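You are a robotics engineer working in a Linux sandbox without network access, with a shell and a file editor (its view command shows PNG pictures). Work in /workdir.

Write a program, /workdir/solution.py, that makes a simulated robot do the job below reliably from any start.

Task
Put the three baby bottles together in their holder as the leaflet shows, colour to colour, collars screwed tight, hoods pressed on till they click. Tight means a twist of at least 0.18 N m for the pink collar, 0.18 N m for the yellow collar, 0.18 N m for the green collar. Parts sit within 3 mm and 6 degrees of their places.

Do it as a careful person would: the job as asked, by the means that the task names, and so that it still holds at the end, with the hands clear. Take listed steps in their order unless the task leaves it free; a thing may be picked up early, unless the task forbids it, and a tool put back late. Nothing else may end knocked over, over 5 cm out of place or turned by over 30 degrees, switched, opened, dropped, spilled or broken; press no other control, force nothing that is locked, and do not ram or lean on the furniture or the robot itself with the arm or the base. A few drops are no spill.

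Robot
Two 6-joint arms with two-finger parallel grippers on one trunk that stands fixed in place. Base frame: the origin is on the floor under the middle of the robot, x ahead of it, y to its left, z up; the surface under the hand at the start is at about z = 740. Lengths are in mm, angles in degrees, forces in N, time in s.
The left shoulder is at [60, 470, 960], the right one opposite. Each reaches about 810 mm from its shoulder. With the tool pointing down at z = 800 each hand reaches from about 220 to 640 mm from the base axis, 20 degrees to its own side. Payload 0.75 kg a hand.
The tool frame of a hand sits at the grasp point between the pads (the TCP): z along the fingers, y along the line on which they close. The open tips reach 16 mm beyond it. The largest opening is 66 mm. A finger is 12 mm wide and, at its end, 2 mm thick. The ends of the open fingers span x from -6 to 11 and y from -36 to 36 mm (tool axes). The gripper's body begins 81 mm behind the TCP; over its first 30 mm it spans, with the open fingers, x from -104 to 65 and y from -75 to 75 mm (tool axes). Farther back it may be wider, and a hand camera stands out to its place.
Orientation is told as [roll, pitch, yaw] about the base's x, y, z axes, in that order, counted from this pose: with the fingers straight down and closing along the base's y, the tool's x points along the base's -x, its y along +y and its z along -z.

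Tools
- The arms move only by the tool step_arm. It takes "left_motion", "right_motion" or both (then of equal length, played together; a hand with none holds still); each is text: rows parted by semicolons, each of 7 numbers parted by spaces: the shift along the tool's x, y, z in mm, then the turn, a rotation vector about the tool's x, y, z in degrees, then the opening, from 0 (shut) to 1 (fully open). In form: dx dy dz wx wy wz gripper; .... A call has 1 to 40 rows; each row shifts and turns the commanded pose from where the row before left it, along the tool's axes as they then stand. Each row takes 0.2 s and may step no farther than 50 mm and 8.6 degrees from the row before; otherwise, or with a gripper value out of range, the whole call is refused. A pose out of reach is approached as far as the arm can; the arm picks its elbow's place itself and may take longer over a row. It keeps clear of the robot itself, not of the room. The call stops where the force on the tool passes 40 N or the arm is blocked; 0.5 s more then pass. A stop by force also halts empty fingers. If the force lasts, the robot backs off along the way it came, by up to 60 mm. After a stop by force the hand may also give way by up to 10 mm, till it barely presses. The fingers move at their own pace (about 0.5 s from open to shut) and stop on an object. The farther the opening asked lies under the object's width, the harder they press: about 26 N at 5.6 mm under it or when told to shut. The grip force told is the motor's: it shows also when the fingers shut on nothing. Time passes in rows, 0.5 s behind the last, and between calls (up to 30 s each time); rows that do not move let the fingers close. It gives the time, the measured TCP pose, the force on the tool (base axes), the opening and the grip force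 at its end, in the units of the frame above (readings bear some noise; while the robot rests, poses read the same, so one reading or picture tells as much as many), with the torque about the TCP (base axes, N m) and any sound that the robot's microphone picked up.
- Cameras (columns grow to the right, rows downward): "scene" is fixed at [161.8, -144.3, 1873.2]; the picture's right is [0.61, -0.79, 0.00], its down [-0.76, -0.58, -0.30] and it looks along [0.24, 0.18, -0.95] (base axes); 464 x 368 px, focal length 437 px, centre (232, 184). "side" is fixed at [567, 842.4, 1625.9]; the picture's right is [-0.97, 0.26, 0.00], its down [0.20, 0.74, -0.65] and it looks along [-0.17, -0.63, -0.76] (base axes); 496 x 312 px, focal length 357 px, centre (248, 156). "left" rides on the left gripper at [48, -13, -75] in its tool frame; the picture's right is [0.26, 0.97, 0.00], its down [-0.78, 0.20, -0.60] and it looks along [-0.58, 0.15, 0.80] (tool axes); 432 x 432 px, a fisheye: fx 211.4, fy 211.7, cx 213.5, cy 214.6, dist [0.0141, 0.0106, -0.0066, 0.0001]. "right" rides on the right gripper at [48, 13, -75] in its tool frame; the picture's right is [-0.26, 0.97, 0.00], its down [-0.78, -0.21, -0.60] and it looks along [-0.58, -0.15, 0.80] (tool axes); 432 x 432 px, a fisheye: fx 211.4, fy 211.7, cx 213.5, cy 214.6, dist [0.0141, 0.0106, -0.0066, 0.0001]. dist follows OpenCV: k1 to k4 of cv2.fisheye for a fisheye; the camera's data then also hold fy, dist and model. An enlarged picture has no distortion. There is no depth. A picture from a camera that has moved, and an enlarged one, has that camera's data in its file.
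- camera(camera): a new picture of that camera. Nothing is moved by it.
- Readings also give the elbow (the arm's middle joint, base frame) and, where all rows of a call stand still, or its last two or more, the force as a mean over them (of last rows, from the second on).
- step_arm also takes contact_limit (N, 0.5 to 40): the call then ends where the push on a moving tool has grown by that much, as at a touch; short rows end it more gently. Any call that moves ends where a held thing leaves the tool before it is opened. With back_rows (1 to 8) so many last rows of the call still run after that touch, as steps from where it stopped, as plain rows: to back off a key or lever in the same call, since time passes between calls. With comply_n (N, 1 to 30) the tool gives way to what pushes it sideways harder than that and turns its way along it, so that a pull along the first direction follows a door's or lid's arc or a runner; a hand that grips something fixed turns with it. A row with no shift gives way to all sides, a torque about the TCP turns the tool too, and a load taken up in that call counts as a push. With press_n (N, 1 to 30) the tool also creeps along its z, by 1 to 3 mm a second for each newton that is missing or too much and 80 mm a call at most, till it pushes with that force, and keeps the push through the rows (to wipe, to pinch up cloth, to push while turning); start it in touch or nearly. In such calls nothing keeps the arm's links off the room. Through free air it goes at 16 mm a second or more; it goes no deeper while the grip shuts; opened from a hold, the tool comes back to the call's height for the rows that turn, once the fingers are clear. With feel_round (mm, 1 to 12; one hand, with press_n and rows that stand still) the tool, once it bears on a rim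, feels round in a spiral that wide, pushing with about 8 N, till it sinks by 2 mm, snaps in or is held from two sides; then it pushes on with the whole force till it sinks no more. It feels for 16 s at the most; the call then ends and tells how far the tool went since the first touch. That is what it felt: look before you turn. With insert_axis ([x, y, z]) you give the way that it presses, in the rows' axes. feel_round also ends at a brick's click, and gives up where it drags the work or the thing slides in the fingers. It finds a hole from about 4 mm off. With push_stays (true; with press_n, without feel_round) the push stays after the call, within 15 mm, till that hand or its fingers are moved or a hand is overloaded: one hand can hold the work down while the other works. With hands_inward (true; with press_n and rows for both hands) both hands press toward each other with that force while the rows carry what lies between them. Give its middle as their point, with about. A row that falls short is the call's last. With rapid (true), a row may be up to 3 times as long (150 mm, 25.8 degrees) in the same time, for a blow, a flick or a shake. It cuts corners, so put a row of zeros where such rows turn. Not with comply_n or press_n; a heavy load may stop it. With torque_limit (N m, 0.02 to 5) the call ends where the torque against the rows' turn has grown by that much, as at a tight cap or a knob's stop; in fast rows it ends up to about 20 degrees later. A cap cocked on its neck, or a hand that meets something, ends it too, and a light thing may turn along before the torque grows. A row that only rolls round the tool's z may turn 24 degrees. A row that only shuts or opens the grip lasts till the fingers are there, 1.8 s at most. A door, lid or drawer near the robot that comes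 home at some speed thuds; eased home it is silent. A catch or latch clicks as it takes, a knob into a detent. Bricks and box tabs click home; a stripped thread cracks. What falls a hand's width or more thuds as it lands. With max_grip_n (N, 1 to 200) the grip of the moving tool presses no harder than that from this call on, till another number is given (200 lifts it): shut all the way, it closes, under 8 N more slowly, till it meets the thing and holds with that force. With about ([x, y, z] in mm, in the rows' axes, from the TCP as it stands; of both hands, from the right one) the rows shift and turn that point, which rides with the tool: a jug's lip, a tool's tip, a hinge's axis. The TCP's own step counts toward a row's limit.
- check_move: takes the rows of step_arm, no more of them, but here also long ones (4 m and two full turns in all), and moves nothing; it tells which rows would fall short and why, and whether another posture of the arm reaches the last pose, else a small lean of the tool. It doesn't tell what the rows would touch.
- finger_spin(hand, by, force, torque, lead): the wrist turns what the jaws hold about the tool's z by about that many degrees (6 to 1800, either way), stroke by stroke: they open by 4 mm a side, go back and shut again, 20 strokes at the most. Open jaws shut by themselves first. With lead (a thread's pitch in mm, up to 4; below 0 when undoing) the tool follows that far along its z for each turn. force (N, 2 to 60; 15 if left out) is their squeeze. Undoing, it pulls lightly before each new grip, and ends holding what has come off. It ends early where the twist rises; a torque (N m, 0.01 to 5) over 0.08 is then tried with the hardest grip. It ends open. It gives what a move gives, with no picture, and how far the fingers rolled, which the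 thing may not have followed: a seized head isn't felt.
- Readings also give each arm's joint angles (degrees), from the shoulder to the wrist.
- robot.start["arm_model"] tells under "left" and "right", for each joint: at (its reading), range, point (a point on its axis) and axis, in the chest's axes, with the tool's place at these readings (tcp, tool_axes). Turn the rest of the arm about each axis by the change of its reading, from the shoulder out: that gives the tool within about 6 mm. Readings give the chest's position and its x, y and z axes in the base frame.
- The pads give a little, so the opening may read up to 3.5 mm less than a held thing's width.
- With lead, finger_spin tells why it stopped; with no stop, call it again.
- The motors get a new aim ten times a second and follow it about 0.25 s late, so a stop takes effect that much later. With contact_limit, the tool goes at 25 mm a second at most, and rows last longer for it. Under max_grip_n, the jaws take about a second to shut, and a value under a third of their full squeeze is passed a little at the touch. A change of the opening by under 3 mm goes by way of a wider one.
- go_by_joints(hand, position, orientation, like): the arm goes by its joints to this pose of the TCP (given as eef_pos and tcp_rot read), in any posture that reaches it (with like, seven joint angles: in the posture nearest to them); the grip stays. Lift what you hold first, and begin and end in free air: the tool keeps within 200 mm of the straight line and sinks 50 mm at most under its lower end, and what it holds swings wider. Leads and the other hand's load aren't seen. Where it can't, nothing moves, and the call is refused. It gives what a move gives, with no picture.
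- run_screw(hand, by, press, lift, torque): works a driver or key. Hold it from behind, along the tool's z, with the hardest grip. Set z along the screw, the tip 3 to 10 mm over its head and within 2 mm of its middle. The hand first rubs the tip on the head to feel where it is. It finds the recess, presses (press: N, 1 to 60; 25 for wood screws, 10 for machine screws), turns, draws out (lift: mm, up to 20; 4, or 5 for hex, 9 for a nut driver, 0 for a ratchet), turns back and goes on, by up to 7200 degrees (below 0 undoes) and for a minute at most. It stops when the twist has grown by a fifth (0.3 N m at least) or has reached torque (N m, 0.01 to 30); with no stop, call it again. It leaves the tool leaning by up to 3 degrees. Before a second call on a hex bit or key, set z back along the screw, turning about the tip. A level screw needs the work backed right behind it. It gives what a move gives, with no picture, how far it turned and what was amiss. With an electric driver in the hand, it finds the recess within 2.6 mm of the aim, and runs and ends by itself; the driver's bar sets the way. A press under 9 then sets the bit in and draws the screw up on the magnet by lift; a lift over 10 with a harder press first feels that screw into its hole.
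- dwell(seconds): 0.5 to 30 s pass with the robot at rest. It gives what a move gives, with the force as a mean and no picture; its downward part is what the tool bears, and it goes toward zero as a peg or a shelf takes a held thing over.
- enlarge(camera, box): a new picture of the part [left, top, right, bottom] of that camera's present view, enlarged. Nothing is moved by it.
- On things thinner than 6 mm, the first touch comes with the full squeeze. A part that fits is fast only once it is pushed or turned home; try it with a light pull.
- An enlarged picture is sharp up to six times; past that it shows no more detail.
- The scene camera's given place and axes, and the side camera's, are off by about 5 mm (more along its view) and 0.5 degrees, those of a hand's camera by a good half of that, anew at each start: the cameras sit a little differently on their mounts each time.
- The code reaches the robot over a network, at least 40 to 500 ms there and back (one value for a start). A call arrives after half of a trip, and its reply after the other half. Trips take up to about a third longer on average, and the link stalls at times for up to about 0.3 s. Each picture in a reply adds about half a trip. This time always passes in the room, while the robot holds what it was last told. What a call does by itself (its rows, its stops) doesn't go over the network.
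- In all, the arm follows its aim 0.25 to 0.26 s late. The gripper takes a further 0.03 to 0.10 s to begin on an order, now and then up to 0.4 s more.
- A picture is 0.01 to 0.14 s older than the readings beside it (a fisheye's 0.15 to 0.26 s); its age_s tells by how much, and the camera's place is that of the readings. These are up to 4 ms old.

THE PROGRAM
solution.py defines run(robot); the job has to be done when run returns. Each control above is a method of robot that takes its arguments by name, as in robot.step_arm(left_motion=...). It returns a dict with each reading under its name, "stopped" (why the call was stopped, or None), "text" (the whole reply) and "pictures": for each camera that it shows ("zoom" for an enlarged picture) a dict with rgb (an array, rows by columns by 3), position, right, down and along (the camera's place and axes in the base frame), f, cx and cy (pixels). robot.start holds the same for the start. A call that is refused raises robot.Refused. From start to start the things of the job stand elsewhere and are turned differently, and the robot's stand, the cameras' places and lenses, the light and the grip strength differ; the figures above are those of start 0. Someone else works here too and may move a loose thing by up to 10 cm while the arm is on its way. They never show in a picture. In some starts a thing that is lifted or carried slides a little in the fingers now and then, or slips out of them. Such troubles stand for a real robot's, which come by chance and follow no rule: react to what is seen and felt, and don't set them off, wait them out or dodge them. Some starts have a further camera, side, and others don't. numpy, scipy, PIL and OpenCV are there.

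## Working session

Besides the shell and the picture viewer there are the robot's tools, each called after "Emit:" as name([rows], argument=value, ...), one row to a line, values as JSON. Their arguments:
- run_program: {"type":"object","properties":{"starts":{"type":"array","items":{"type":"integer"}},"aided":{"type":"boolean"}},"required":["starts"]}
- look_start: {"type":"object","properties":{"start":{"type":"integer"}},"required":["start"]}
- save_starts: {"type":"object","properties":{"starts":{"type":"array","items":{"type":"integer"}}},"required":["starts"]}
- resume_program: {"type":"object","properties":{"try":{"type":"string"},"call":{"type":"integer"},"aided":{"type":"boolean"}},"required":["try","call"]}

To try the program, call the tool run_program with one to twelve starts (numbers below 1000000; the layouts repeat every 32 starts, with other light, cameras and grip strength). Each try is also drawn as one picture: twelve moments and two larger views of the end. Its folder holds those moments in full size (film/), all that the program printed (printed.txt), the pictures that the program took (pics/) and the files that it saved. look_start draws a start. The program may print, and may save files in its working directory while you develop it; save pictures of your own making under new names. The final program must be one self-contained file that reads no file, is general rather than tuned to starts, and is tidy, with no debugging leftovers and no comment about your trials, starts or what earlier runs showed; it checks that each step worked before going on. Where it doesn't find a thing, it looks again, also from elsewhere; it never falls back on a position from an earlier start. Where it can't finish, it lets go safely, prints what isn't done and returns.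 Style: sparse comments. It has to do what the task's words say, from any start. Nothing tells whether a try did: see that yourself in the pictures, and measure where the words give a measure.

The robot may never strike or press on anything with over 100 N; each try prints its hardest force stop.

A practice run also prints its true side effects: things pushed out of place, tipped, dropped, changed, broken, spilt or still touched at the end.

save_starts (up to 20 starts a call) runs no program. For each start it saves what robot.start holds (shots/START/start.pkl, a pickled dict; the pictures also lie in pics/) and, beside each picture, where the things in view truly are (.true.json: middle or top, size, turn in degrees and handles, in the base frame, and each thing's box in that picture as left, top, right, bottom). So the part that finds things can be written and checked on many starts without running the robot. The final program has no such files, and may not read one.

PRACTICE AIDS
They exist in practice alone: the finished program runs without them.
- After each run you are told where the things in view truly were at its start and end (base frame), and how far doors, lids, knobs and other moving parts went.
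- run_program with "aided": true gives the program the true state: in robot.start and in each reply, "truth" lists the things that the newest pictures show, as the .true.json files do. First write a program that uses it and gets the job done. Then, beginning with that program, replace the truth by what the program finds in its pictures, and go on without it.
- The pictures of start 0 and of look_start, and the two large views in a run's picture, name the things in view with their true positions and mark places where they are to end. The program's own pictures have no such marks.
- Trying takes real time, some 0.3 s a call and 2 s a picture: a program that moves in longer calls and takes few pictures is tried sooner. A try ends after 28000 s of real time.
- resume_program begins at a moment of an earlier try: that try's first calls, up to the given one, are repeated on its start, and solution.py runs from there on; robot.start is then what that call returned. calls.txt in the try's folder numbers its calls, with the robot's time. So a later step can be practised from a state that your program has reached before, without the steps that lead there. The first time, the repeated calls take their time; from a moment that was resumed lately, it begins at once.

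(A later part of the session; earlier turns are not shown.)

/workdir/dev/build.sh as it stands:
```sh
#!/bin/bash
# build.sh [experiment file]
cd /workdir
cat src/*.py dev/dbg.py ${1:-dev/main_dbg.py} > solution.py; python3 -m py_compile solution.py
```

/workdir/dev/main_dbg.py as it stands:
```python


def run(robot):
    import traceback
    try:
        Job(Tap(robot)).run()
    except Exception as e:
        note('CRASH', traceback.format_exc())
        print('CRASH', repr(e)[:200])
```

View /tmp/m.png

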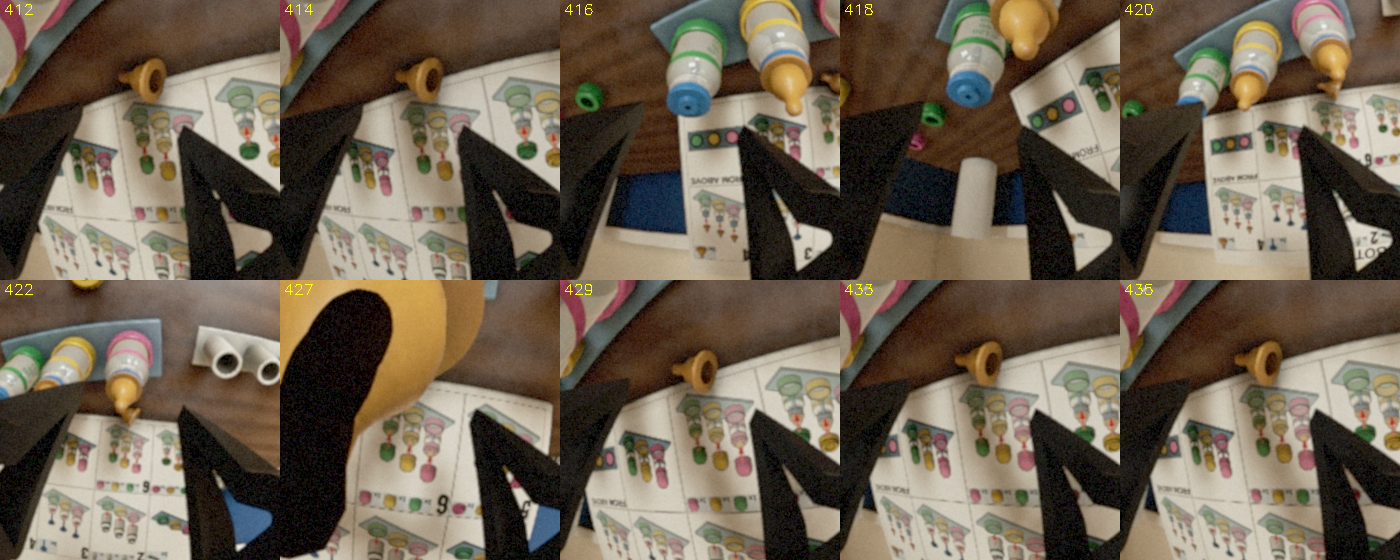

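```bash
cd /workdir && sh dev/build.sh && for r in runs/03[35]_*; do [ -f $r/trace.txt ] && awk -v r=$r '/TAKE teat/{t=$0} /PUT teat/{p=1; print r, $0} /PUT [^t]/{p=0} p&&/held/{print "     ", $0} /down/{if(p)print "     ",$0; } /inspect|TAKE/{p=0}' $r/trace.txt; done | grep -A4 -E "tilt (30|36|41|46|51)" | cut -c1-150 | head -120
```

```text
runs/033_start114 [228] PUT teat [603.2  51.  864. ] tilt 30 way 324 cost 3.3
      [230] held 0.87 0.87 [-0.6  0.1  1.7] [-1.5  0.3  0. ] [0. 0. 0.] [-0.  0. -0.]
      [232] held 0.87 0.87 [-0.4  0.1  0.3] [-0.3 -0.   0. ] [0. 0. 0.] [0. 0. 0.]
      [234] down [-1.2  0.7  0.1] [ 8.2 -7.  11.3] 
runs/033_start135 [159] PUT teat [290. -45. 740.] tilt 0 way 60 cost 0.0
--
runs/033_start136 [148] PUT teat [501.2  96.1 864. ] tilt 30 way 324 cost 1.6
      [150] held 0.87 0.87 [ 0.3 -0.4  0.2] [-0.6 -0.3  0. ] [0. 0. 0.] [-0.  0. -0.]
      [152] held 0.86 0.86 [-0.1  0.1  0.1] [-0.1 -0.1  0. ] [0. 0. 0.] [-0.  0. -0.]
      [154] down [-0.6 -0.3  0.1] [ 0.6 -0.1  8.2] 
runs/033_start136 [167] PUT teat [499.  184.8 864. ] tilt 6 way 336 cost 0.1
--
runs/033_start136 [187] PUT teat [504.4   7.2 864. ] tilt 30 way 48 cost 2.1
      [189] held 0.81 0.84 [-0.6 -0.4  0.5] [0.2 0.6 0. ] [-0.5 -0.4  0.4] [-0.4  0.4  0. ]
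      [191] held 0.84 0.84 [0. 0. 0.] [-0.1 -0.2  0. ] [0. 0. 0.] [-0.  0. -0.]
      [193] down [ 0.3  0.2 -0. ] [-2.2 -1.8  7.6] 
runs/033_start138 [159] PUT teat [503.  205.5 864. ] tilt 0 way 324 cost 0.0
--
runs/033_start146 [245] PUT teat [604.9  55.2 864. ] tilt 30 way 324 cost 3.8
      [247] held 0.78 0.85 [-1.   0.6  0.5] [-0.9 -0.2  0. ] [-0.3  0.1  0.4] [-0.4 -0.7  0. ]
      [250] held 0.84 0.84 [ 0.   0.  -0.2] [ 0.1 -0.  -0. ] [0. 0. 0.] [0. 0. 0.]
      [252] down [-0.2 -1.4  0.1] [-6.6  5.5  7.1] 
runs/033_start150 [147] PUT teat [572.8 200.4 864. ] tilt 12 way 336 cost 0.6
--
runs/033_start150 [221] PUT teat [570.5  25.2 864. ] tilt 30 way 324 cost 2.6
      [223] held 0.83 0.88 [-0.3  0.   1.4] [-1.8  0.9 -0. ] [-0.2  0.   0.4] [-0.6 -0.5  0. ]
      [225] held 0.83 0.83 [-0.1  0.1  0. ] [ 0.1  0.2 -0. ] [0. 0. 0.] [0. 0. 0.]
      [227] down [0.1 0.  0.3] [-1.4  1.6  6.5] 
runs/033_start165 [252] PUT teat [472.4 212.1 864. ] tilt 0 way 324 cost 0.0
--
runs/033_start178 [229] PUT teat [600.7  55.9 864. ] tilt 30 way 324 cost 3.5
      [231] held 0.85 0.85 [-0.1  0.   0.4] [-0.7 -0.2  0. ] [0. 0. 0.] [-0.  0. -0.]
      [233] held 0.86 0.86 [-0.7  0.3  0.8] [-0.3 -0.2  0. ] [0. 0. 0.] [-0.  0. -0.]
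      [235] down [ 0.9  0.7 -0.1] [-5.5  5.   5.2] 
runs/035_start166 [154] PUT teat [463.3 254.9 864. ] tilt 0 way 336 cost 0.0
--
runs/035_start193 [82] PUT teat [357.7 -51.1 749.8] tilt 30 way 0 cost 0.0
      [84] held 0.61 0.69 [0.6 0.9 1.7] [ 1.1  0.2 -0.6] [-0.2  0.   1.2] [ 0.9 -0.8 -0.1]
      [87] down [-0.6  0.5  1.2] [-4.7 -8.1  8. ] 
runs/035_start193 [319] PUT teat [526.8 265.  864. ] tilt 0 way 336 cost 0.0
      [321] held 0.69 0.76 [ 0.4  0.  -0.2] [-0.9 -0.4 -0. ] [-0.7  0.1 -1.3] [ 0.1  2.  -0. ]
--
runs/035_start195 [61] PUT teat [407.7  86.1 749.8] tilt 30 way 0 cost 0.0
      [63] held 0.76 0.85 [ 0.  -0.2  1.7] [-0.2  0.1  0.2] [-0.2  0.1  0.9] [-0.3 -0.4 -0. ]
      [66] down [-0.1  0.4  0.6] [-1.5  1.1  8.5] 
runs/035_start195 [292] PUT teat [524.4 382.2 864. ] tilt 0 way 348 cost 0.0
      [294] held 0.77 0.80 [-0.5  0.3 -0.2] [0.3 0.8 0. ] [ 0.2  0.  -1. ] [-0.   1.2  0. ]
--
runs/035_start201 [81] PUT teat [363.3 -29.4 749.8] tilt 30 way 0 cost 0.1
      [83] held 0.80 0.80 [-0.2 -0.4  1.3] [ 0.5 -0.2  0.1] [0. 0. 0.] [-0.  0. -0.]
      [86] down [0.8 0.2 1.2] [-2.9 -4.5  7.1] 
runs/035_start201 [333] PUT teat [290. -95. 740.] tilt 0 way 60 cost 0.0
      [335] held 0.76 0.76 [ 0.5  0.1 -0. ] [-1.8 -1.9  0. ] [0. 0. 0.] [-0.  0. -0.]
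--
runs/035_start201 [388] PUT teat [514.2  82.7 864. ] tilt 41 way 48 cost 3.9
      [390] held 0.77 0.77 [-0.5 -0.3  0.7] [ 0.4 -0.4  0. ] [0. 0. 0.] [-0.  0. -0.]
      [392] held 0.78 0.78 [-0.2 -0.1  0.1] [ 0.1 -0.1 -0. ] [0. 0. 0.] [0. 0. 0.]
      [394] down [-0.1 -1.6  0.1] [2.9 3.8 8.4] 
runs/035_start203 [86] PUT teat [282.7 111.1 749.8] tilt 30 way 0 cost 0.0
      [88] held 0.81 0.81 [-0.5  0.5 -1.1] [-0.6 -0.9 -0.1] [0. 0. 0.] [-0.  0.  0.]
      [91] down [-0.2  0.7  1.8] [ 1.4 -2.   6.9] 
runs/035_start203 [378] PUT teat [452.5 209.5 864. ] tilt 0 way 324 cost 0.0
      [380] held 0.71 0.71 [-0.3  0.3 -0.5] [-0.4  0.9 -0. ] [0. 0. 0.] [0. 0. 0.]
```

Emit:
run_program(starts=[242,274], aided=true)

```text
start 242: the program ran to its end; ended at 1548 s after 715 calls; force stops 0; side effects: none; picture: runs/037_start242/film.png
truly, at the start (base frame, mm): bottle holder middle [591.0, 138.0, 759.0], turned -83.0 degrees; pink-banded feeding bottle middle [441.0, 408.0, 792.0], turned 83.0 degrees; vent tube middle [311.0, 358.0, 774.0], turned -179.0 degrees; teat middle [436.0, 73.0, 759.0], turned 103.0 degrees; yellow-banded feeding bottle middle [457.0, 506.0, 792.0], turned 95.0 degrees; vent tube middle [483.0, 295.0, 774.0], turned -1.0 degrees; teat middle [526.0, -137.0, 759.0], turned 127.0 degrees; green-banded feeding bottle middle [660.0, 480.0, 792.0], turned 159.0 degrees; vent tube middle [348.0, 239.0, 774.0], turned -6.0 degrees; teat middle [536.0, -211.0, 759.0], turned 72.0 degrees; pink collar middle [626.0, -330.0, 752.0], turned 178.0 degrees; pink hood middle [338.0, 69.0, 764.0], turned -154.0 degrees; yellow collar middle [457.0, 164.0, 752.0], turned 118.0 degrees; yellow hood middle [414.0, -213.0, 764.0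], turned 174.0 degrees; green collar middle [625.0, -179.0, 752.0], turned -75.0 degrees; green hood middle [387.0, -13.0, 764.0], turned 10.0 degrees
truly, at the end (base frame, mm): bottle holder middle [590.0, 139.0, 759.0], turned -84.0 degrees; pink-banded feeding bottle middle [581.0, 226.0, 804.0], turned 62.0 degrees; vent tube middle [599.0, 50.0, 834.0], turned -87.0 degrees; teat middle [580.0, 226.0, 883.0], turned 117.0 degrees; yellow-banded feeding bottle middle [591.0, 138.0, 804.0], turned 47.0 degrees; vent tube middle [591.0, 138.0, 834.0], turned -24.0 degrees; teat middle [599.0, 50.0, 883.0], turned 179.0 degrees; green-banded feeding bottle middle [600.0, 51.0, 804.0], turned -177.0 degrees; vent tube middle [581.0, 226.0, 834.0], turned 33.0 degrees; teat middle [591.0, 139.0, 883.0], turned 120.0 degrees; pink collar middle [581.0, 226.0, 857.0], turned 102.0 degrees; pink hood middle [581.0, 226.0, 887.0], turned -117.0 degrees; yellow collar middle [591.0, 138.0, 857.0], turned -81.0 degrees; yellow hood middle [591.0, 138.0, 887.0], turned -114.0 degrees; green collar middle [600.0, 51.0, 857.0], turned 155.0 degrees; green hood middle [600.0, 51.0, 887.0], turned 69.0 degrees
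Trying again: the grip on the green collar is wrong.
All three bottles are assembled.

start 274: the program ran to its end; ended at 1774 s after 905 calls; force stops 0; side effects: none; picture: runs/037_start274/film.png
truly, at the start (base frame, mm): bottle holder middle [591.0, 138.0, 759.0], turned -83.0 degrees; pink-banded feeding bottle middle [441.0, 408.0, 792.0], turned 83.0 degrees; vent tube middle [311.0, 358.0, 774.0], turned -179.0 degrees; teat middle [436.0, 73.0, 759.0], turned 103.0 degrees; yellow-banded feeding bottle middle [457.0, 506.0, 792.0], turned 95.0 degrees; vent tube middle [483.0, 295.0, 774.0], turned -1.0 degrees; teat middle [526.0, -137.0, 759.0], turned 127.0 degrees; green-banded feeding bottle middle [660.0, 480.0, 792.0], turned 159.0 degrees; vent tube middle [348.0, 239.0, 774.0], turned -6.0 degrees; teat middle [536.0, -211.0, 759.0], turned 72.0 degrees; pink collar middle [626.0, -330.0, 752.0], turned 178.0 degrees; pink hood middle [338.0, 69.0, 764.0], turned -154.0 degrees; yellow collar middle [457.0, 164.0, 752.0], turned 118.0 degrees; yellow hood middle [414.0, -213.0, 764.0], turned 174.0 degrees; green collar middle [625.0, -179.0, 752.0], turned -75.0 degrees; green hood middle [387.0, -13.0, 764.0], turned 10.0 degrees
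truly, at the end (base frame, mm): bottle holder middle [590.0, 138.0, 759.0], turned -83.0 degrees; pink-banded feeding bottle middle [580.0, 226.0, 804.0], turned 56.0 degrees; vent tube middle [579.0, 226.0, 834.0], turned 175.0 degrees; teat middle [579.0, 226.0, 883.0], turned 109.0 degrees; yellow-banded feeding bottle middle [590.0, 138.0, 804.0], turned 50.0 degrees; vent tube middle [590.0, 137.0, 834.0], turned -21.0 degrees; teat middle [619.0, 49.0, 887.0], turned -172.0 degrees; green-banded feeding bottle middle [606.0, 50.0, 809.0], turned 123.0 degrees; vent tube middle [612.0, 50.0, 838.0], turned 116.0 degrees; teat middle [590.0, 137.0, 883.0], turned 125.0 degrees; pink collar middle [580.0, 226.0, 857.0], turned 72.0 degrees; pink hood middle [338.0, 69.0, 764.0], turned -154.0 degrees; yellow collar middle [590.0, 138.0, 857.0], turned -79.0 degrees; yellow hood middle [414.0, -213.0, 764.0], turned 174.0 degrees; green collar middle [615.0, 49.0, 862.0], turned -143.0 degrees; green hood middle [387.0, -13.0, 764.0], turned 10.0 degrees
Trying again: the teat has turned in the fingers.
Trying again: the left hand is blocked.
Trying again: the pink collar has turned in the fingers.
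Trying again: the left hand is blocked.
Trying again: the left hand is blocked.
Trying again: the grip on the green collar is wrong.
Trying again: the green collar isn't where it was.
Trying again: the green collar isn't where it was.
Trying again: the green collar isn't where it was.
Trying again: the green collar isn't where it was.
Trying again: the green collar isn't where it was.
Trying again: the green collar isn't where it was.
Trying again: the green collar isn't where it was.
Trying again: the green collar isn't where it was.
Trying again: the green collar isn't where it was.
Trying again: the green collar isn't where it was.
Trying again: the green collar isn't where it was.
Trying again: the green collar isn't where it was.
Trying again: the green collar isn't where it was.
Trying again: the green collar isn't where it was.
Not done: fitting the pink hood, fitting the yellow hood, tightening the green collar, fitting the green hood.
```

```bash
cd /workdir; grep -v "seen\|settled\|fingers left\|fingers right" runs/037_start274/trace.txt | awk '/TAKE teat/{p=1} p' | cut -c1-190 | head -230
```

```text
[147] TAKE teat [ 536.  -209.2  740.1] 0 right tilt 6 way 36 cost 0.1
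[150] confirm 0.76 0.77 [ 0.1 -0.1  0.1] 0
[154] confirm 0.74 0.76 [-0.6 -0.3  1.1] 0
[156] grip 25.9 [ 0.  -0.  -0.8] tea(536 -211 741 y72 t1)
[157] PUT teat [315. -95. 740.] tilt 6 way 60 cost 0.1
[159] held 0.68 0.68 [1.1 0.9 0.5] [-0.7  0.6  0. ] [0. 0. 0.] [-0.  0.  0.]
[163] down [-1.4  0.6 -0.1] [ 0.2 -0.6  5.3] 
[166] TAKE teat [313.4 -94.2 740. ] 0 left tilt 24 way 288 cost 1.0
[170] confirm 0.77 0.37 [ 2.  -1.8 -4.6] 0
[174] confirm 0.65 0.32 [ 3.  -2.9 -3.7] 0
[179] grip 25.1 [ 2.8 -1.3  2.3] tea(315 -95 741 y95 t3)
[180] PUT teat [590.7 139.9 864. ] tilt 24 way 324 cost 1.4
[182] held 0.89 0.89 [-1.5  0.5  1.9] [-2.1  1.7  0. ] [0. 0. 0.] [-0.  0.  0.]
[185] held 0.86 0.86 [-0.1 -0.   0.1] [-0.3  0.1 -0. ] [0. 0. 0.] [-0.  0. -0.]
[187] down [ 0.7 -0.1 -0.2] [-1.2  0.7  6.3] 
[191] inspect teat 0.75 [ 0.4 -0.6 -0.1] 0.2 0.78 hol(591 138 740 y-83 t0) bot(591 138 752 y61 t0) tub(591 137 800 y-11 t0) tea(592 137 864 y133 t0)
[191] TAKE teat [435.4  75.4 741. ] 0 left tilt 12 way 312 cost 0.3
[193] confirm 0.83 0.32 [ 1.1 -0.3 -2.9] 0
[197] confirm 0.77 0.18 [ 2.5 -1.7 -7.1] 0
[198] grip 25.5 [0.5 0.5 0.2] tea(436 73 740 y102 t1)
[199] PUT teat [579.6 227.3 864. ] tilt 12 way 336 cost 0.5
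[201] held 0.93 0.93 [-0.2  0.4 -0.5] [1.5 0.2 0. ] [0. 0. 0.] [-0.  0.  0.]
[203] held 0.93 0.93 [ 0.2 -0.  -0.4] [ 0.1  0.2 -0. ] [0. 0. 0.] [-0.  0.  0.]
[205] down [-0.3  0.5 -0.8] [ 3.4 -1.8  9.4] 
[209] inspect teat 0.74 [ 0.8  0.  -1.3] 1.0 0.75 bot(581 225 752 y71 t0) tub(581 224 800 y-167 t0) tea(580 225 864 y127 t0)
[209] TAKE teat [ 525.4 -134.7  740.1] 0 right tilt 6 way 36 cost 0.4
[212] confirm 0.78 0.77 [-0.3 -0.1  0.7] 0
[216] confirm 0.74 0.74 [-0.1 -0.   0.2] 0
[218] grip 25.5 [1.2 0.4 2.9] tea(527 -137 742 y127 t1)
[219] PUT teat [315. -95. 740.] tilt 6 way 60 cost 0.1
[221] held 0.66 0.71 [1.4 1.5 0.8] [-1.   0.5 -0. ] [ 0.1  0.1 -0.5] [-0.7  0.5 -0. ]
[225] down [-1.1  0.5 -0.7] [-0.   0.8  6.5] 
[228] TAKE teat [313.7 -94.3 740. ] 0 left tilt 30 way 288 cost 1.6
[232] confirm 0.84 0.00 [ 2.  -3.8 -5.9] 0
[236] confirm 0.61 0.40 [-1.   1.9  0.7] 0
[238] grip 25.3 [2.  1.  0.7] tea(312 -98 742 y152 t1)
[239] PUT teat [601.2  53.  864. ] tilt 30 way 324 cost 3.8
[241] held 0.84 0.90 [-0.2  0.4  1.5] [-0.1 -0.8 -0. ] [-0.8  0.3  1.3] [-0.9 -2.  -0. ]
[241] TROUBLE the teat has turned in the fingers
[253] PUT teat [290. -95. 740.] tilt 24 way 288 cost 1.0
[256] held 0.71 0.74 [-0.   0.4  0.4] [0.6 0.3 0. ] [-0.4  0.7  0.5] [1.1 0.8 0. ]
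[260] down [ 0.7 -1.8  1.7] [-0.1  0.7  6.6] 
[265] inspect vent 0.75 [-0.6 -0.4 -0.3] 3.2 0.76 bot(602 50 752 y125 t0) tub(602 50 800 y124 t0)
[265] TAKE teat [290.5 -97.1 740. ] 0 left tilt 30 way 276 cost 1.7
[267] confirm 0.84 0.43 [-0.3 -2.1 -3. ] 0
[271] confirm 0.68 0.69 [-0.  0. -0.] 0
[273] grip 25.9 [-2.   0.5 -0.4] tea(291 -101 740 y152 t0)
[274] PUT teat [601.2  53.  864. ] tilt 30 way 324 cost 3.9
[276] held 0.88 0.88 [-1.5  1.2  0.4] [-0.5 -0.5  0. ] [0. 0. 0.] [-0.  0. -0.]
[279] held 0.86 0.86 [-0.5  0.1  0.6] [-0.4 -0.2  0. ] [0. 0. 0.] [0. 0. 0.]
[281] down [0.4 1.8 4.1] [ 12.9 -11.5   0.2] 
[284] held 0.87 0.87 [ 0.1 -0.  -0. ] [-0.2 -0.4 -0. ] [0. 0. 0.] [-0.  0. -0.]
[286] down [ 1.4 -0.9  6.1] [ 7.1 -4.8  0.4] 
[289] held 0.89 0.89 [-0.1  0.1  0.2] [ 0.1 -0.2  0. ] [0. 0. 0.] [-0.  0. -0.]
[293] down [-1.3  0.9  0.3] [-7.2  6.   7.3] 
[297] inspect teat 0.74 [-0.6 -0.4 -0.2] 0.2 0.83 tea(602 49 864 y-161 t0) bot(602 50 752 y125 t0) tub(601 50 800 y125 t0)
[297] TAKE yellow collar [456.4 166.3 740.1] 0 left tilt 18 way 324 cost 0.6
[299] confirm 0.65 0.48 [ 0.2 -0.  -0.5] 0
[303] confirm 0.66 0.26 [ 1.4 -0.7 -2. ] 0
[304] grip 52.8 [-1.2  0.  -1.4] col(457 164 740 y118 t0)
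[305] PUT yellow collar [590.9 140.3 851. ] tilt 18 way 324 cost 1.8
[307] held 0.75 0.75 [ 0.8 -0.2 -1.5] [-0.1  0.   0. ] [0. 0. 0.] [-0.  0.  0.]
[309] held 0.76 0.76 [-0.1 -0.   0.3] [-0.1  0.1 -0. ] [0. 0. 0.] [-0.  0. -0.]
[310] down [ 1.2  0.3 14.7] [-6.4  4.   5.3] 
[313] held 0.76 0.76 [ 0.1 -0.  -0.3] [0.1 0.  0. ] [0. 0. 0.] [-0.  0. -0.]
[317] down [ 0.1  0.3 -2. ] [-4.8  3.4  9.5] 
[321] inspect yellow collar 0.72 [-0.2  0.3  0.3] 4.3 0.71 hol(591 138 740 y-83 t0) bot(591 138 752 y61 t0) tub(591 138 800 y-10 t0) tea(591 138 864 y137 t0) col(591 138 851 y120 t0)
[321] STROKE yellow collar [590.6 140.8 851. ] left tilt 24 way -336 span 114
[323] confirm 0.76 0.76 [-0.1 -0.1  0.4] 0
[327] confirm 0.79 0.78 [ 0.2  0.2 -0.3] 0
[328] collar grip 52.6 [ 1.5  1.  -1.9] hol(591 138 740 y-83 t0) bot(592 139 752 y61 t0) tub(592 138 800 y-10 t0) tea(591 139 864 y137 t0) col(592 139 851 y120 t0)
[330] twist 15 turned 115 F [-5.9  2.4 13.4] T [ -6. -36.   9.] [-1.6 -1.1 -2.8] None
[332] STROKE yellow collar [590.5 140.8 849.6] left tilt 24 way -336 span 114
[334] confirm 0.77 0.78 [-0.  0. -0.] 0
[336] collar grip 51.4 [-0.2 -0.5 -1. ] hol(591 138 740 y-83 t0) bot(591 138 752 y59 t0) tub(590 138 800 y-12 t0) tea(590 138 864 y135 t0) col(591 138 850 y7 t0)
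[338] twist 15 turned 114 F [-4.6  2.4 15.2] T [-12. -25.   9.] [ 0.3  0.9 -1.2] None
[340] STROKE yellow collar [590.2 141.1 848.4] left tilt 24 way -336 span 114
[342] confirm 0.80 0.80 [ 0.  0. -0.] 0
[343] collar grip 52.0 [ 0.8 -0.5  0.5] hol(591 138 740 y-83 t0) bot(591 138 752 y58 t0) tub(590 138 800 y-13 t0) tea(590 138 864 y133 t0) col(591 138 848 y-107 t0)
[345] twist 15 turned 115 F [-5.4  2.5 14.7] T [-19. -28.   8.] [-0.3  0.3 -1.3] None
[347] STROKE yellow collar [589.7 141.  847.1] left tilt 18 way -342 span 96
[349] confirm 0.71 0.69 [-0.5 -0.3  1.2] 0
[353] confirm 0.76 0.77 [ 0.  -0.  -0.2] 0
[355] TROUBLE the left hand is blocked
[357] STROKE yellow collar [589.9 141.3 847. ] left tilt 18 way -342 span 96
[359] confirm 0.71 0.68 [-0.5 -0.3  1.5] 0
[363] confirm 0.78 0.78 [-0.2 -0.1  0.1] 0
[365] collar grip 52.9 [-0.  -0.9 -0.1] hol(591 138 740 y-83 t0) bot(591 138 752 y56 t0) tub(591 137 800 y-15 t0) tea(591 137 864 y132 t0) col(591 138 847 y138 t0)
[367] twist 13 turned 96 F [-5.1  2.6 14.9] T [ -7. -29.   6.] [ 0.7  1.  -1.7] None
[369] STROKE yellow collar [590.  141.3 846. ] left tilt 18 way -342 span 96
[371] confirm 0.74 0.74 [-0. -0. -0.] 0
[375] collar grip 52.6 [ 0.  -1.1  3.7] hol(591 138 740 y-83 t0) bot(591 138 754 y56 t0) tub(591 138 802 y-15 t0) tea(591 138 866 y131 t0) col(591 138 848 y41 t0)
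[377] twist 13 turned 96 F [-2.7  1.3 12.7] T [-18. -32.   8.] [ 0.   1.3 -2.7] None
[379] STROKE yellow collar [589.8 141.4 845. ] left tilt 18 way -354 span 70
[381] confirm 0.70 0.71 [ 0.  0. -0.] 0
[384] collar grip 45.4 [ 0.3 -0.8  0.5] hol(591 138 740 y-83 t0) bot(590 137 754 y54 t0) tub(590 137 802 y-17 t0) tea(590 137 866 y129 t0) col(590 137 847 y-57 t0)
[385] pressed 10.0 [ 1.6 -0.9 13.9] 45.4
[386] pressed 20.0 [12.9 -9.  25.1] 45.4
[387] pressed 22.312 [10.3 -6.5 26.5] 45.6
[388]   >> step_arm stopped in row 10 (left hand): the torque grew by the amount asked; the commanded pose is now the measured one
[388] twist 28 turned 21 F [ 9.5 -6.3  4.3] T [13. 35.  5.] [ 1.2 -0.5 -0.2] stopped in row 10 (left hand): the torque grew by the amount
[389] pressed 10.0 [-6.2  4.8  5.9] 45.6
[390] pressed 20.0 [10.2 -6.5 20.7] 45.6
[391] pressed 25.832 [ 4.  -2.  25.1] 45.6
[392] pressed 28.176000000000002 [ 3.4 -1.3 26.8] 45.6
[393]   >> step_arm stopped in row 3 (left hand): the torque grew by the amount asked; the commanded pose is now the measured one
[393] twist 20 turned 3 F [ 7.1 -5.   3. ] T [ 9. 34.  3.] [ 0.8 -0.2 -0.1] stopped in row 3 (left hand): the torque grew by the amount 
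[396] inspect yellow collar 0.70 [0.3 0.2 0.3] 2.8 0.69 hol(591 138 740 y-83 t0) bot(591 138 752 y49 t0) tub(591 137 800 y-22 t0) tea(591 138 864 y124 t0) col(591 138 845 y-80 t0)
[396] TAKE pink collar [ 625.  -326.8  740. ] 0 right tilt 12 way 12 cost 0.4
[399] confirm 0.72 0.29 [ 1.2 -0.2 -3.4] 0
[403] confirm 0.71 0.28 [ 1.3 -0.  -2.1] 0
[404] grip 51.3 [-0.1 -0.1 -1.6] col(626 -330 740 y178 t0)
[405] PUT pink collar [290. -45. 740.] tilt 12 way 60 cost 0.3
[407] held 0.77 0.77 [ 0.4  0.7 -0.8] [ 0.2 -0.2 -0. ] [0. 0. 0.] [0. 0. 0.]
[410] down [ 0.4  1.4 -0.4] [ 3.2  5.2 10.1] 
[413] TAKE pink collar [290.4 -43.2 740. ] 0 left tilt 12 way 288 cost 0.3
[417] confirm 0.77 0.29 [ 0.4 -0.9 -2.7] 0
[421] confirm 0.69 0.67 [ 0.1 -0.1 -0.2] 0
[422] grip 52.9 [-0.5  0.8 -1.3] col(291 -47 740 y-133 t0)
[423] PUT pink collar [580.4 227.6 851. ] tilt 12 way 336 cost 0.7
[425] held 0.81 0.81 [ 1.1 -0.3 -0.9] [-0.3  0.   0. ] [0. 0. 0.] [-0.  0. -0.]
[428] held 0.80 0.80 [ 0.1  0.  -0.1] [ 0.1  0.2 -0. ] [0. 0. 0.] [-0.  0.  0.]
[430] down [ 2.1  0.1 13.7] [ 3.1 -1.   8.3] 
[433] held 0.71 0.71 [-0.2  0.   0.4] [-0.1  0.1 -0. ] [0. 0. 0.] [-0.  0. -0.]
[434] down [-0.  -0.5 14.7] [-2.   2.2  6.9] 
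[437] held 0.75 0.75 [0. 0. 0.] [-0.  -0.1  0. ] [0. 0. 0.] [-0.  0. -0.]
[439] down [ 3.8 -2.1  8.7] [-3.4  2.3  6.1] 
[442] held 0.54 0.69 [ 0.4 -0.3  1.3] [-0.8 -2.4  0. ] [ 1.1 -0.5 -0.2] [-5.1 -9.7 -0.1]
[442] TROUBLE the pink collar has turned in the fingers
[454] PUT pink collar [580.1 228.4 851. ] tilt 0 way 120 cost 4.2
[456] held 0.70 0.70 [-0.3  0.7 -0.8] [1.2 0.6 0. ] [0. 0. 0.] [-0.  0.  0.]
[458] held 0.66 0.70 [ 0.   0.2 -0.3] [ 0.2 -0.4  0. ] [ 0.1  0.1 -0. ] [ 0.2 -0.3  0. ]
[462] down [ 5.3  0.5 11. ] [ 0.4 -0.3 11.8] 
[465] held 0.60 0.77 [ 0.3 -0.3  0.1] [-0.5 -0.   0. ] [ 0.2 -1.4  0.6] [-6.7 -3.   0. ]
[469] TROUBLE the left hand is blocked
[481] PUT pink collar [290. -20. 740.] tilt 6 way 288 cost 0.1
[484] held 0.68 0.68 [-0.   0.4  0.7] [ 2.9  0.5 -0. ] [0. 0. 0.] [-0.  0.  0.]
[487] down [-0.6  1.7 -0.1] [ 1.2 -2.9  8.1] 
[492] inspect teat 0.79 [ 1.6 -1.2 -0.4] 0.5 0.79 bot(581 225 752 y69 t0) tub(581 225 800 y-170 t0) tea(581 224 864 y126 t0)
[492] TAKE pink collar [290.1 -19.2 740. ] 0 left tilt 12 way 288 cost 0.3
[494] confirm 0.77 0.27 [ 0.4 -0.6 -2. ] 0
[498] confirm 0.70 0.27 [ 0.7 -1.1 -1.9] 0
[500] grip 52.8 [ 0.5 -0.7  0.1] col(291 -21 741 y-135 t0)
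[501] PUT pink collar [580.4 228.  851. ] tilt 12 way 336 cost 0.7
[503] held 0.80 0.80 [ 0.7 -0.1 -0.8] [-0.2  0.1 -0. ] [0. 0. 0.] [-0.  0. -0.]
[505] held 0.72 0.72 [-0.3  0.2  0.7] [ 0.3  0.1 -0. ] [0. 0. 0.] [-0.  0.  0.]
[507] down [ 0.6 -0.9 14.7] [ 3.8 -2.3  7.1] 
[510] held 0.78 0.78 [ 0.1 -0.  -0.3] [ 0.1 -0.1  0. ] [0. 0. 0.] [-0.  0. -0.]
[511] down [ 1.4 -1.3 14.4] [ 2.3 -2.9  8.3] 
[514] held 0.71 0.71 [-0.1  0.   0.2] [-0.  0. -0.] [0. 0. 0.] [-0.  0. -0.]
[515] down [ 1.4 -0.7 13.9] [-3.2  1.7  6.4] 
[518] held 0.71 0.71 [-0.  -0.   0.3] [-0.5 -1.   0. ] [0. 0. 0.] [-0.  0. -0.]
[519] down [ 0.5 -0.4 13.5] [-7.8  4.4  2.4] 
[522] held 0.76 0.76 [ 0.2 -0.  -0.2] [-0.  -0.2 -0. ] [0. 0. 0.] [-0.  0. -0.]
[525] down [ 0.6 -0.4 -0.9] [-4.9  3.  10. ] 
[529] inspect pink collar 0.86 [-0.5 -0.   1.2] 0.3 0.85 bot(581 224 752 y69 t0) tub(581 225 800 y-170 t0) tea(581 225 864 y128 t0) col(581 224 851 y-87 t0)
[529] STROKE pink collar [580.5 227.4 851.9] left tilt 0 way -240 span 290
[531] confirm 0.73 0.72 [ 0.4 -0.4  0.9] 0
[535] confirm 0.83 0.82 [-0.  -0.1 -0.2] 0
[538] collar grip 52.9 [0.4 0.7 2.5] bot(582 225 752 y70 t0) tub(583 225 800 y-172 t0) tea(583 226 864 y123 t0) col(582 225 851 y-87 t0)
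[540] twist 37 turned 290 F [-7.2  3.8 16.4] T [-19. -15.   3.] [ 0.9  1.5 -4.2] None
[542] STROKE pink collar [581.1 227.1 847.7] left tilt 0 way -258 span 246.13794804062854
[545] confirm 0.78 0.78 [-0.1 -0.   0. ] 0
[548] collar grip 52.9 [-0.9 -0.5  1.3] bot(580 224 752 y68 t0) tub(580 224 800 y-172 t0) tea(579 224 864 y122 t0) col(580 224 848 y-16 t0)
[550] twist 31 turned 246 F [ 5.5 -2.7 19.7] T [-1. 23.  8.] [ 2.8  3.9 -4.3] None
[552] STROKE pink collar [580.7 226.6 845. ] left tilt 12 way -354 span 70
[554] confirm 0.83 0.82 [-0.2 -0.1  0.6] 0
[559] collar grip 45.6 [ 0.4  0.1 -2.1] bot(582 225 752 y66 t0) tub(581 224 800 y-174 t0) tea(581 225 864 y120 t0) col(582 225 845 y98 t0)
[560] pressed 10.0 [ 6.5 -4.  15.6] 45.6
[561] pressed 19.912 [ 2.3 -1.6 23. ] 45.6
[562] pressed 23.903999999999996 [ 8.4 -4.4 29.6] 45.6
[563]   >> step_arm stopped in row 8 (left hand): the torque grew by the amount asked; the commanded pose is now the measured one
[563] twist 28 turned 16 F [-1.9  1.   1.9] T [-18.  -3.  -3.] [ 0.1 -0.2  0.1] stopped in row 8 (left hand): the torque grew by the amount 
[564] pressed 10.0 [ 1.  -0.  12.2] 45.6
[565] pressed 20.0 [ 6.3 -2.7 22. ] 45.6
[566] pressed 24.791999999999998 [10.1 -5.2 26.9] 45.6
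[567]   >> step_arm stopped in row 5 (left hand): the torque grew by the amount asked; the commanded pose is now the measured one
[567] twist 22 turned 10 F [-1.   0.2  2. ] T [-8.  6. -4.] [-0.9 -0.6 -0.2] stopped in row 5 (left hand): the torque grew by the amount 
[570] inspect pink collar 0.84 [-0.4  0.2  0.5] 1.5 0.83 bot(580 225 752 y58 t0) tub(580 224 800 y177 t0) tea(580 224 864 y111 t0) col(580 225 845 y74 t0)
[570] TAKE green collar [ 623.9 -175.7  739.8] 0 right tilt 18 way 24 cost 2.0
[573] confirm 0.73 0.42 [ 0.5  0.3 -0.8] 0
[577] confirm 0.71 0.23 [ 1.6  0.3 -2. ] 0
[578] grip 52.4 [-0.1  0.2 -0.7] col(625 -179 740 y-75 t0)
[579] PUT green collar [ 340. -120.  740.] tilt 18 way 60 cost 0.7
[581] held 0.58 0.58 [ 0.9  1.6 -0.9] [ 0.6 -0.2  0. ] [0. 0. 0.] [-0.  0. -0.]
[584] down [-1.8 -0.9 -0.2] [0.6 0.3 4.3] 
[587] TAKE green collar [ 337.4 -120.2  740. ] 0 left tilt 36 way 288 cost 2.6
[591] confirm 0.69 0.30 [ 3.4 -3.5 -4.4] 0
[595] confirm 0.60 0.20 [ 1.1 -1.9 -1.2] 0
[597] grip 52.9 [ 3.2 -0.   1.3] col(338 -125 741 y-40 t0)
[598] PUT green collar [601.   52.8 851. ] tilt 36 way 312 cost 3.8
[600] held 0.68 0.68 [ 0.7 -0.7  0.9] [-0.3 -0.1  0. ] [0. 0. 0.] [0. 0. 0.]
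[602] held 0.71 0.71 [ 0.1 -0.3 -0.1] [-0.3  0.  -0. ] [0. 0. 0.] [-0.  0. -0.]
[603] down [-0.2  0.5 14.5] [-6.5  4.7  5.2] 
[606] held 0.72 0.72 [ 0.2 -0.2 -0.2] [-0.1  0.   0. ] [0. 0. 0.] [0. 0. 0.]
[609] down [-1.2  0.4 -1. ] [ 7.4 -5.   9.9] 
[613] inspect green collar 0.86 [ 0.2 -0.4 -0.6] 0.5 0.86 tea(602 51 864 y-160 t0) bot(602 50 752 y125 t0) tub(602 51 800 y126 t0) col(602 50 851 y-15 t0)
[613] STROKE green collar [601.6  53.1 850.7] left tilt 30 way -36 span 24
[615] confirm 0.92 0.32 [ 2.6 -0.3 -3.3] 0
[619] confirm 0.88 0.88 [ 0.1 -0.  -0.1] 0
[621] collar grip 52.0 [ 1.3 -0.8 -1.1] tea(603 50 864 y-159 t1) bot(602 50 752 y125 t1) tub(603 50 800 y126 t1) col(603 50 851 y-15 t1)
[623] twist 4 turned 25 F [ 2.7 -2.1 16.6] T [-2.  6. -1.] [-0.8  0.7 -0.5] None
[625] STROKE green collar [601.5  53.1 850.3] left tilt 30 way -36 span 24
[627] confirm 0.88 0.88 [-0.2  0.2  0.2] 0
[632] collar grip 52.6 [ 1.5  0.3 -0. ] tea(603 52 864 y-162 t0) bot(602 51 752 y124 t0) tub(603 51 800 y124 t0) col(602 51 851 y-41 t0)
[634] twist 4 turned 24 F [-1.5  1.2 15.3] T [ -3. -18.   2.] [-1.8  2.1 -0.4] None
[636] STROKE green collar [600.6  53.4 850.1] left tilt 36 way 0 span 24
[638] confirm 0.84 0.83 [ 0.1 -0.  -0.1] 0
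[642] confirm 0.82 0.76 [ 0.3  0.1 -0.2] 0
[644] collar grip 52.6 [ 2.8 -1.   0.4] tea(601 50 864 y-163 t1) bot(601 50 752 y123 t1) tub(601 50 800 y122 t1) col(602 49 850 y-66 t1)
[646] twist 4 turned 24 F [ 7.  -6.6 17. ] T [2. 7. 6.] [-0.5 -0.2 -0.7] None
[648] STROKE green collar [600.3  52.9 849.8] left tilt 36 way 0 span 24
[650] confirm 0.85 0.86 [ 0.  0. -0.] 0
[655] collar grip 52.9 [-0.3 -0.8  2.4] tea(602 50 864 y-163 t0) bot(602 50 752 y123 t0) tub(602 50 800 y122 t0) col(602 50 850 y-90 t0)
[657] twist 4 turned 24 F [ 6.7 -6.6 18.1] T [ 7. -3.  6.] [-0.2 -0.1 -2.7] None
[659] STROKE green collar [601.4  53.1 849.5] left tilt 30 way -42 span 18
[661] confirm 0.88 0.29 [ 2.9 -0.5 -3.6] 0
[665] confirm 0.92 0.92 [-0.3  0.3  0.4] 0
[668] collar grip 51.4 [-0.2  0.8 -0.2] tea(601 51 864 y-164 t0) bot(602 51 752 y122 t0) tub(602 51 800 y121 t0) col(602 51 850 y-114 t0)
[670] twist 3 turned 18 F [-3.3  2.4 13.8] T [ -7. -28.   8.] [-0.5  0.5 -0.2] None
[672] STROKE green collar [600.8  53.  849.3] left tilt 30 way -42 span 18
[674] confirm 0.90 0.88 [-0.2  0.2  0.3] 0
[676] collar grip 52.9 [0.3 0.6 1.5] tea(600 51 865 y-165 t0) bot(600 52 753 y121 t0) tub(600 51 801 y120 t0) col(600 52 851 y-133 t0)
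[678] twist 3 turned 18 F [-2.9  2.5 14.8] T [-22. -32.   6.] [-0.1  0.3 -0.7] None
[680] STROKE green collar [599.4  53.7 849.1] left tilt 36 way 0 span 24
[682] confirm 0.86 0.86 [-0.4 -0.   0.4] 0
[686] confirm 0.89 0.89 [-0.1  0.   0.1] 0
[687] collar grip 52.9 [ 0.5 -0.8 -0.8] tea(602 49 864 y-162 t0) bot(602 50 752 y120 t0) tub(602 49 800 y124 t0) col(602 50 849 y-152 t0)
[689] twist 4 turned 24 F [ 6.4 -6.3 16.2] T [ 0. -1.  4.] [-1.   0.8 -0.4] None
[691] STROKE green collar [600.9  53.  848.9] left tilt 30 way -42 span 18
```

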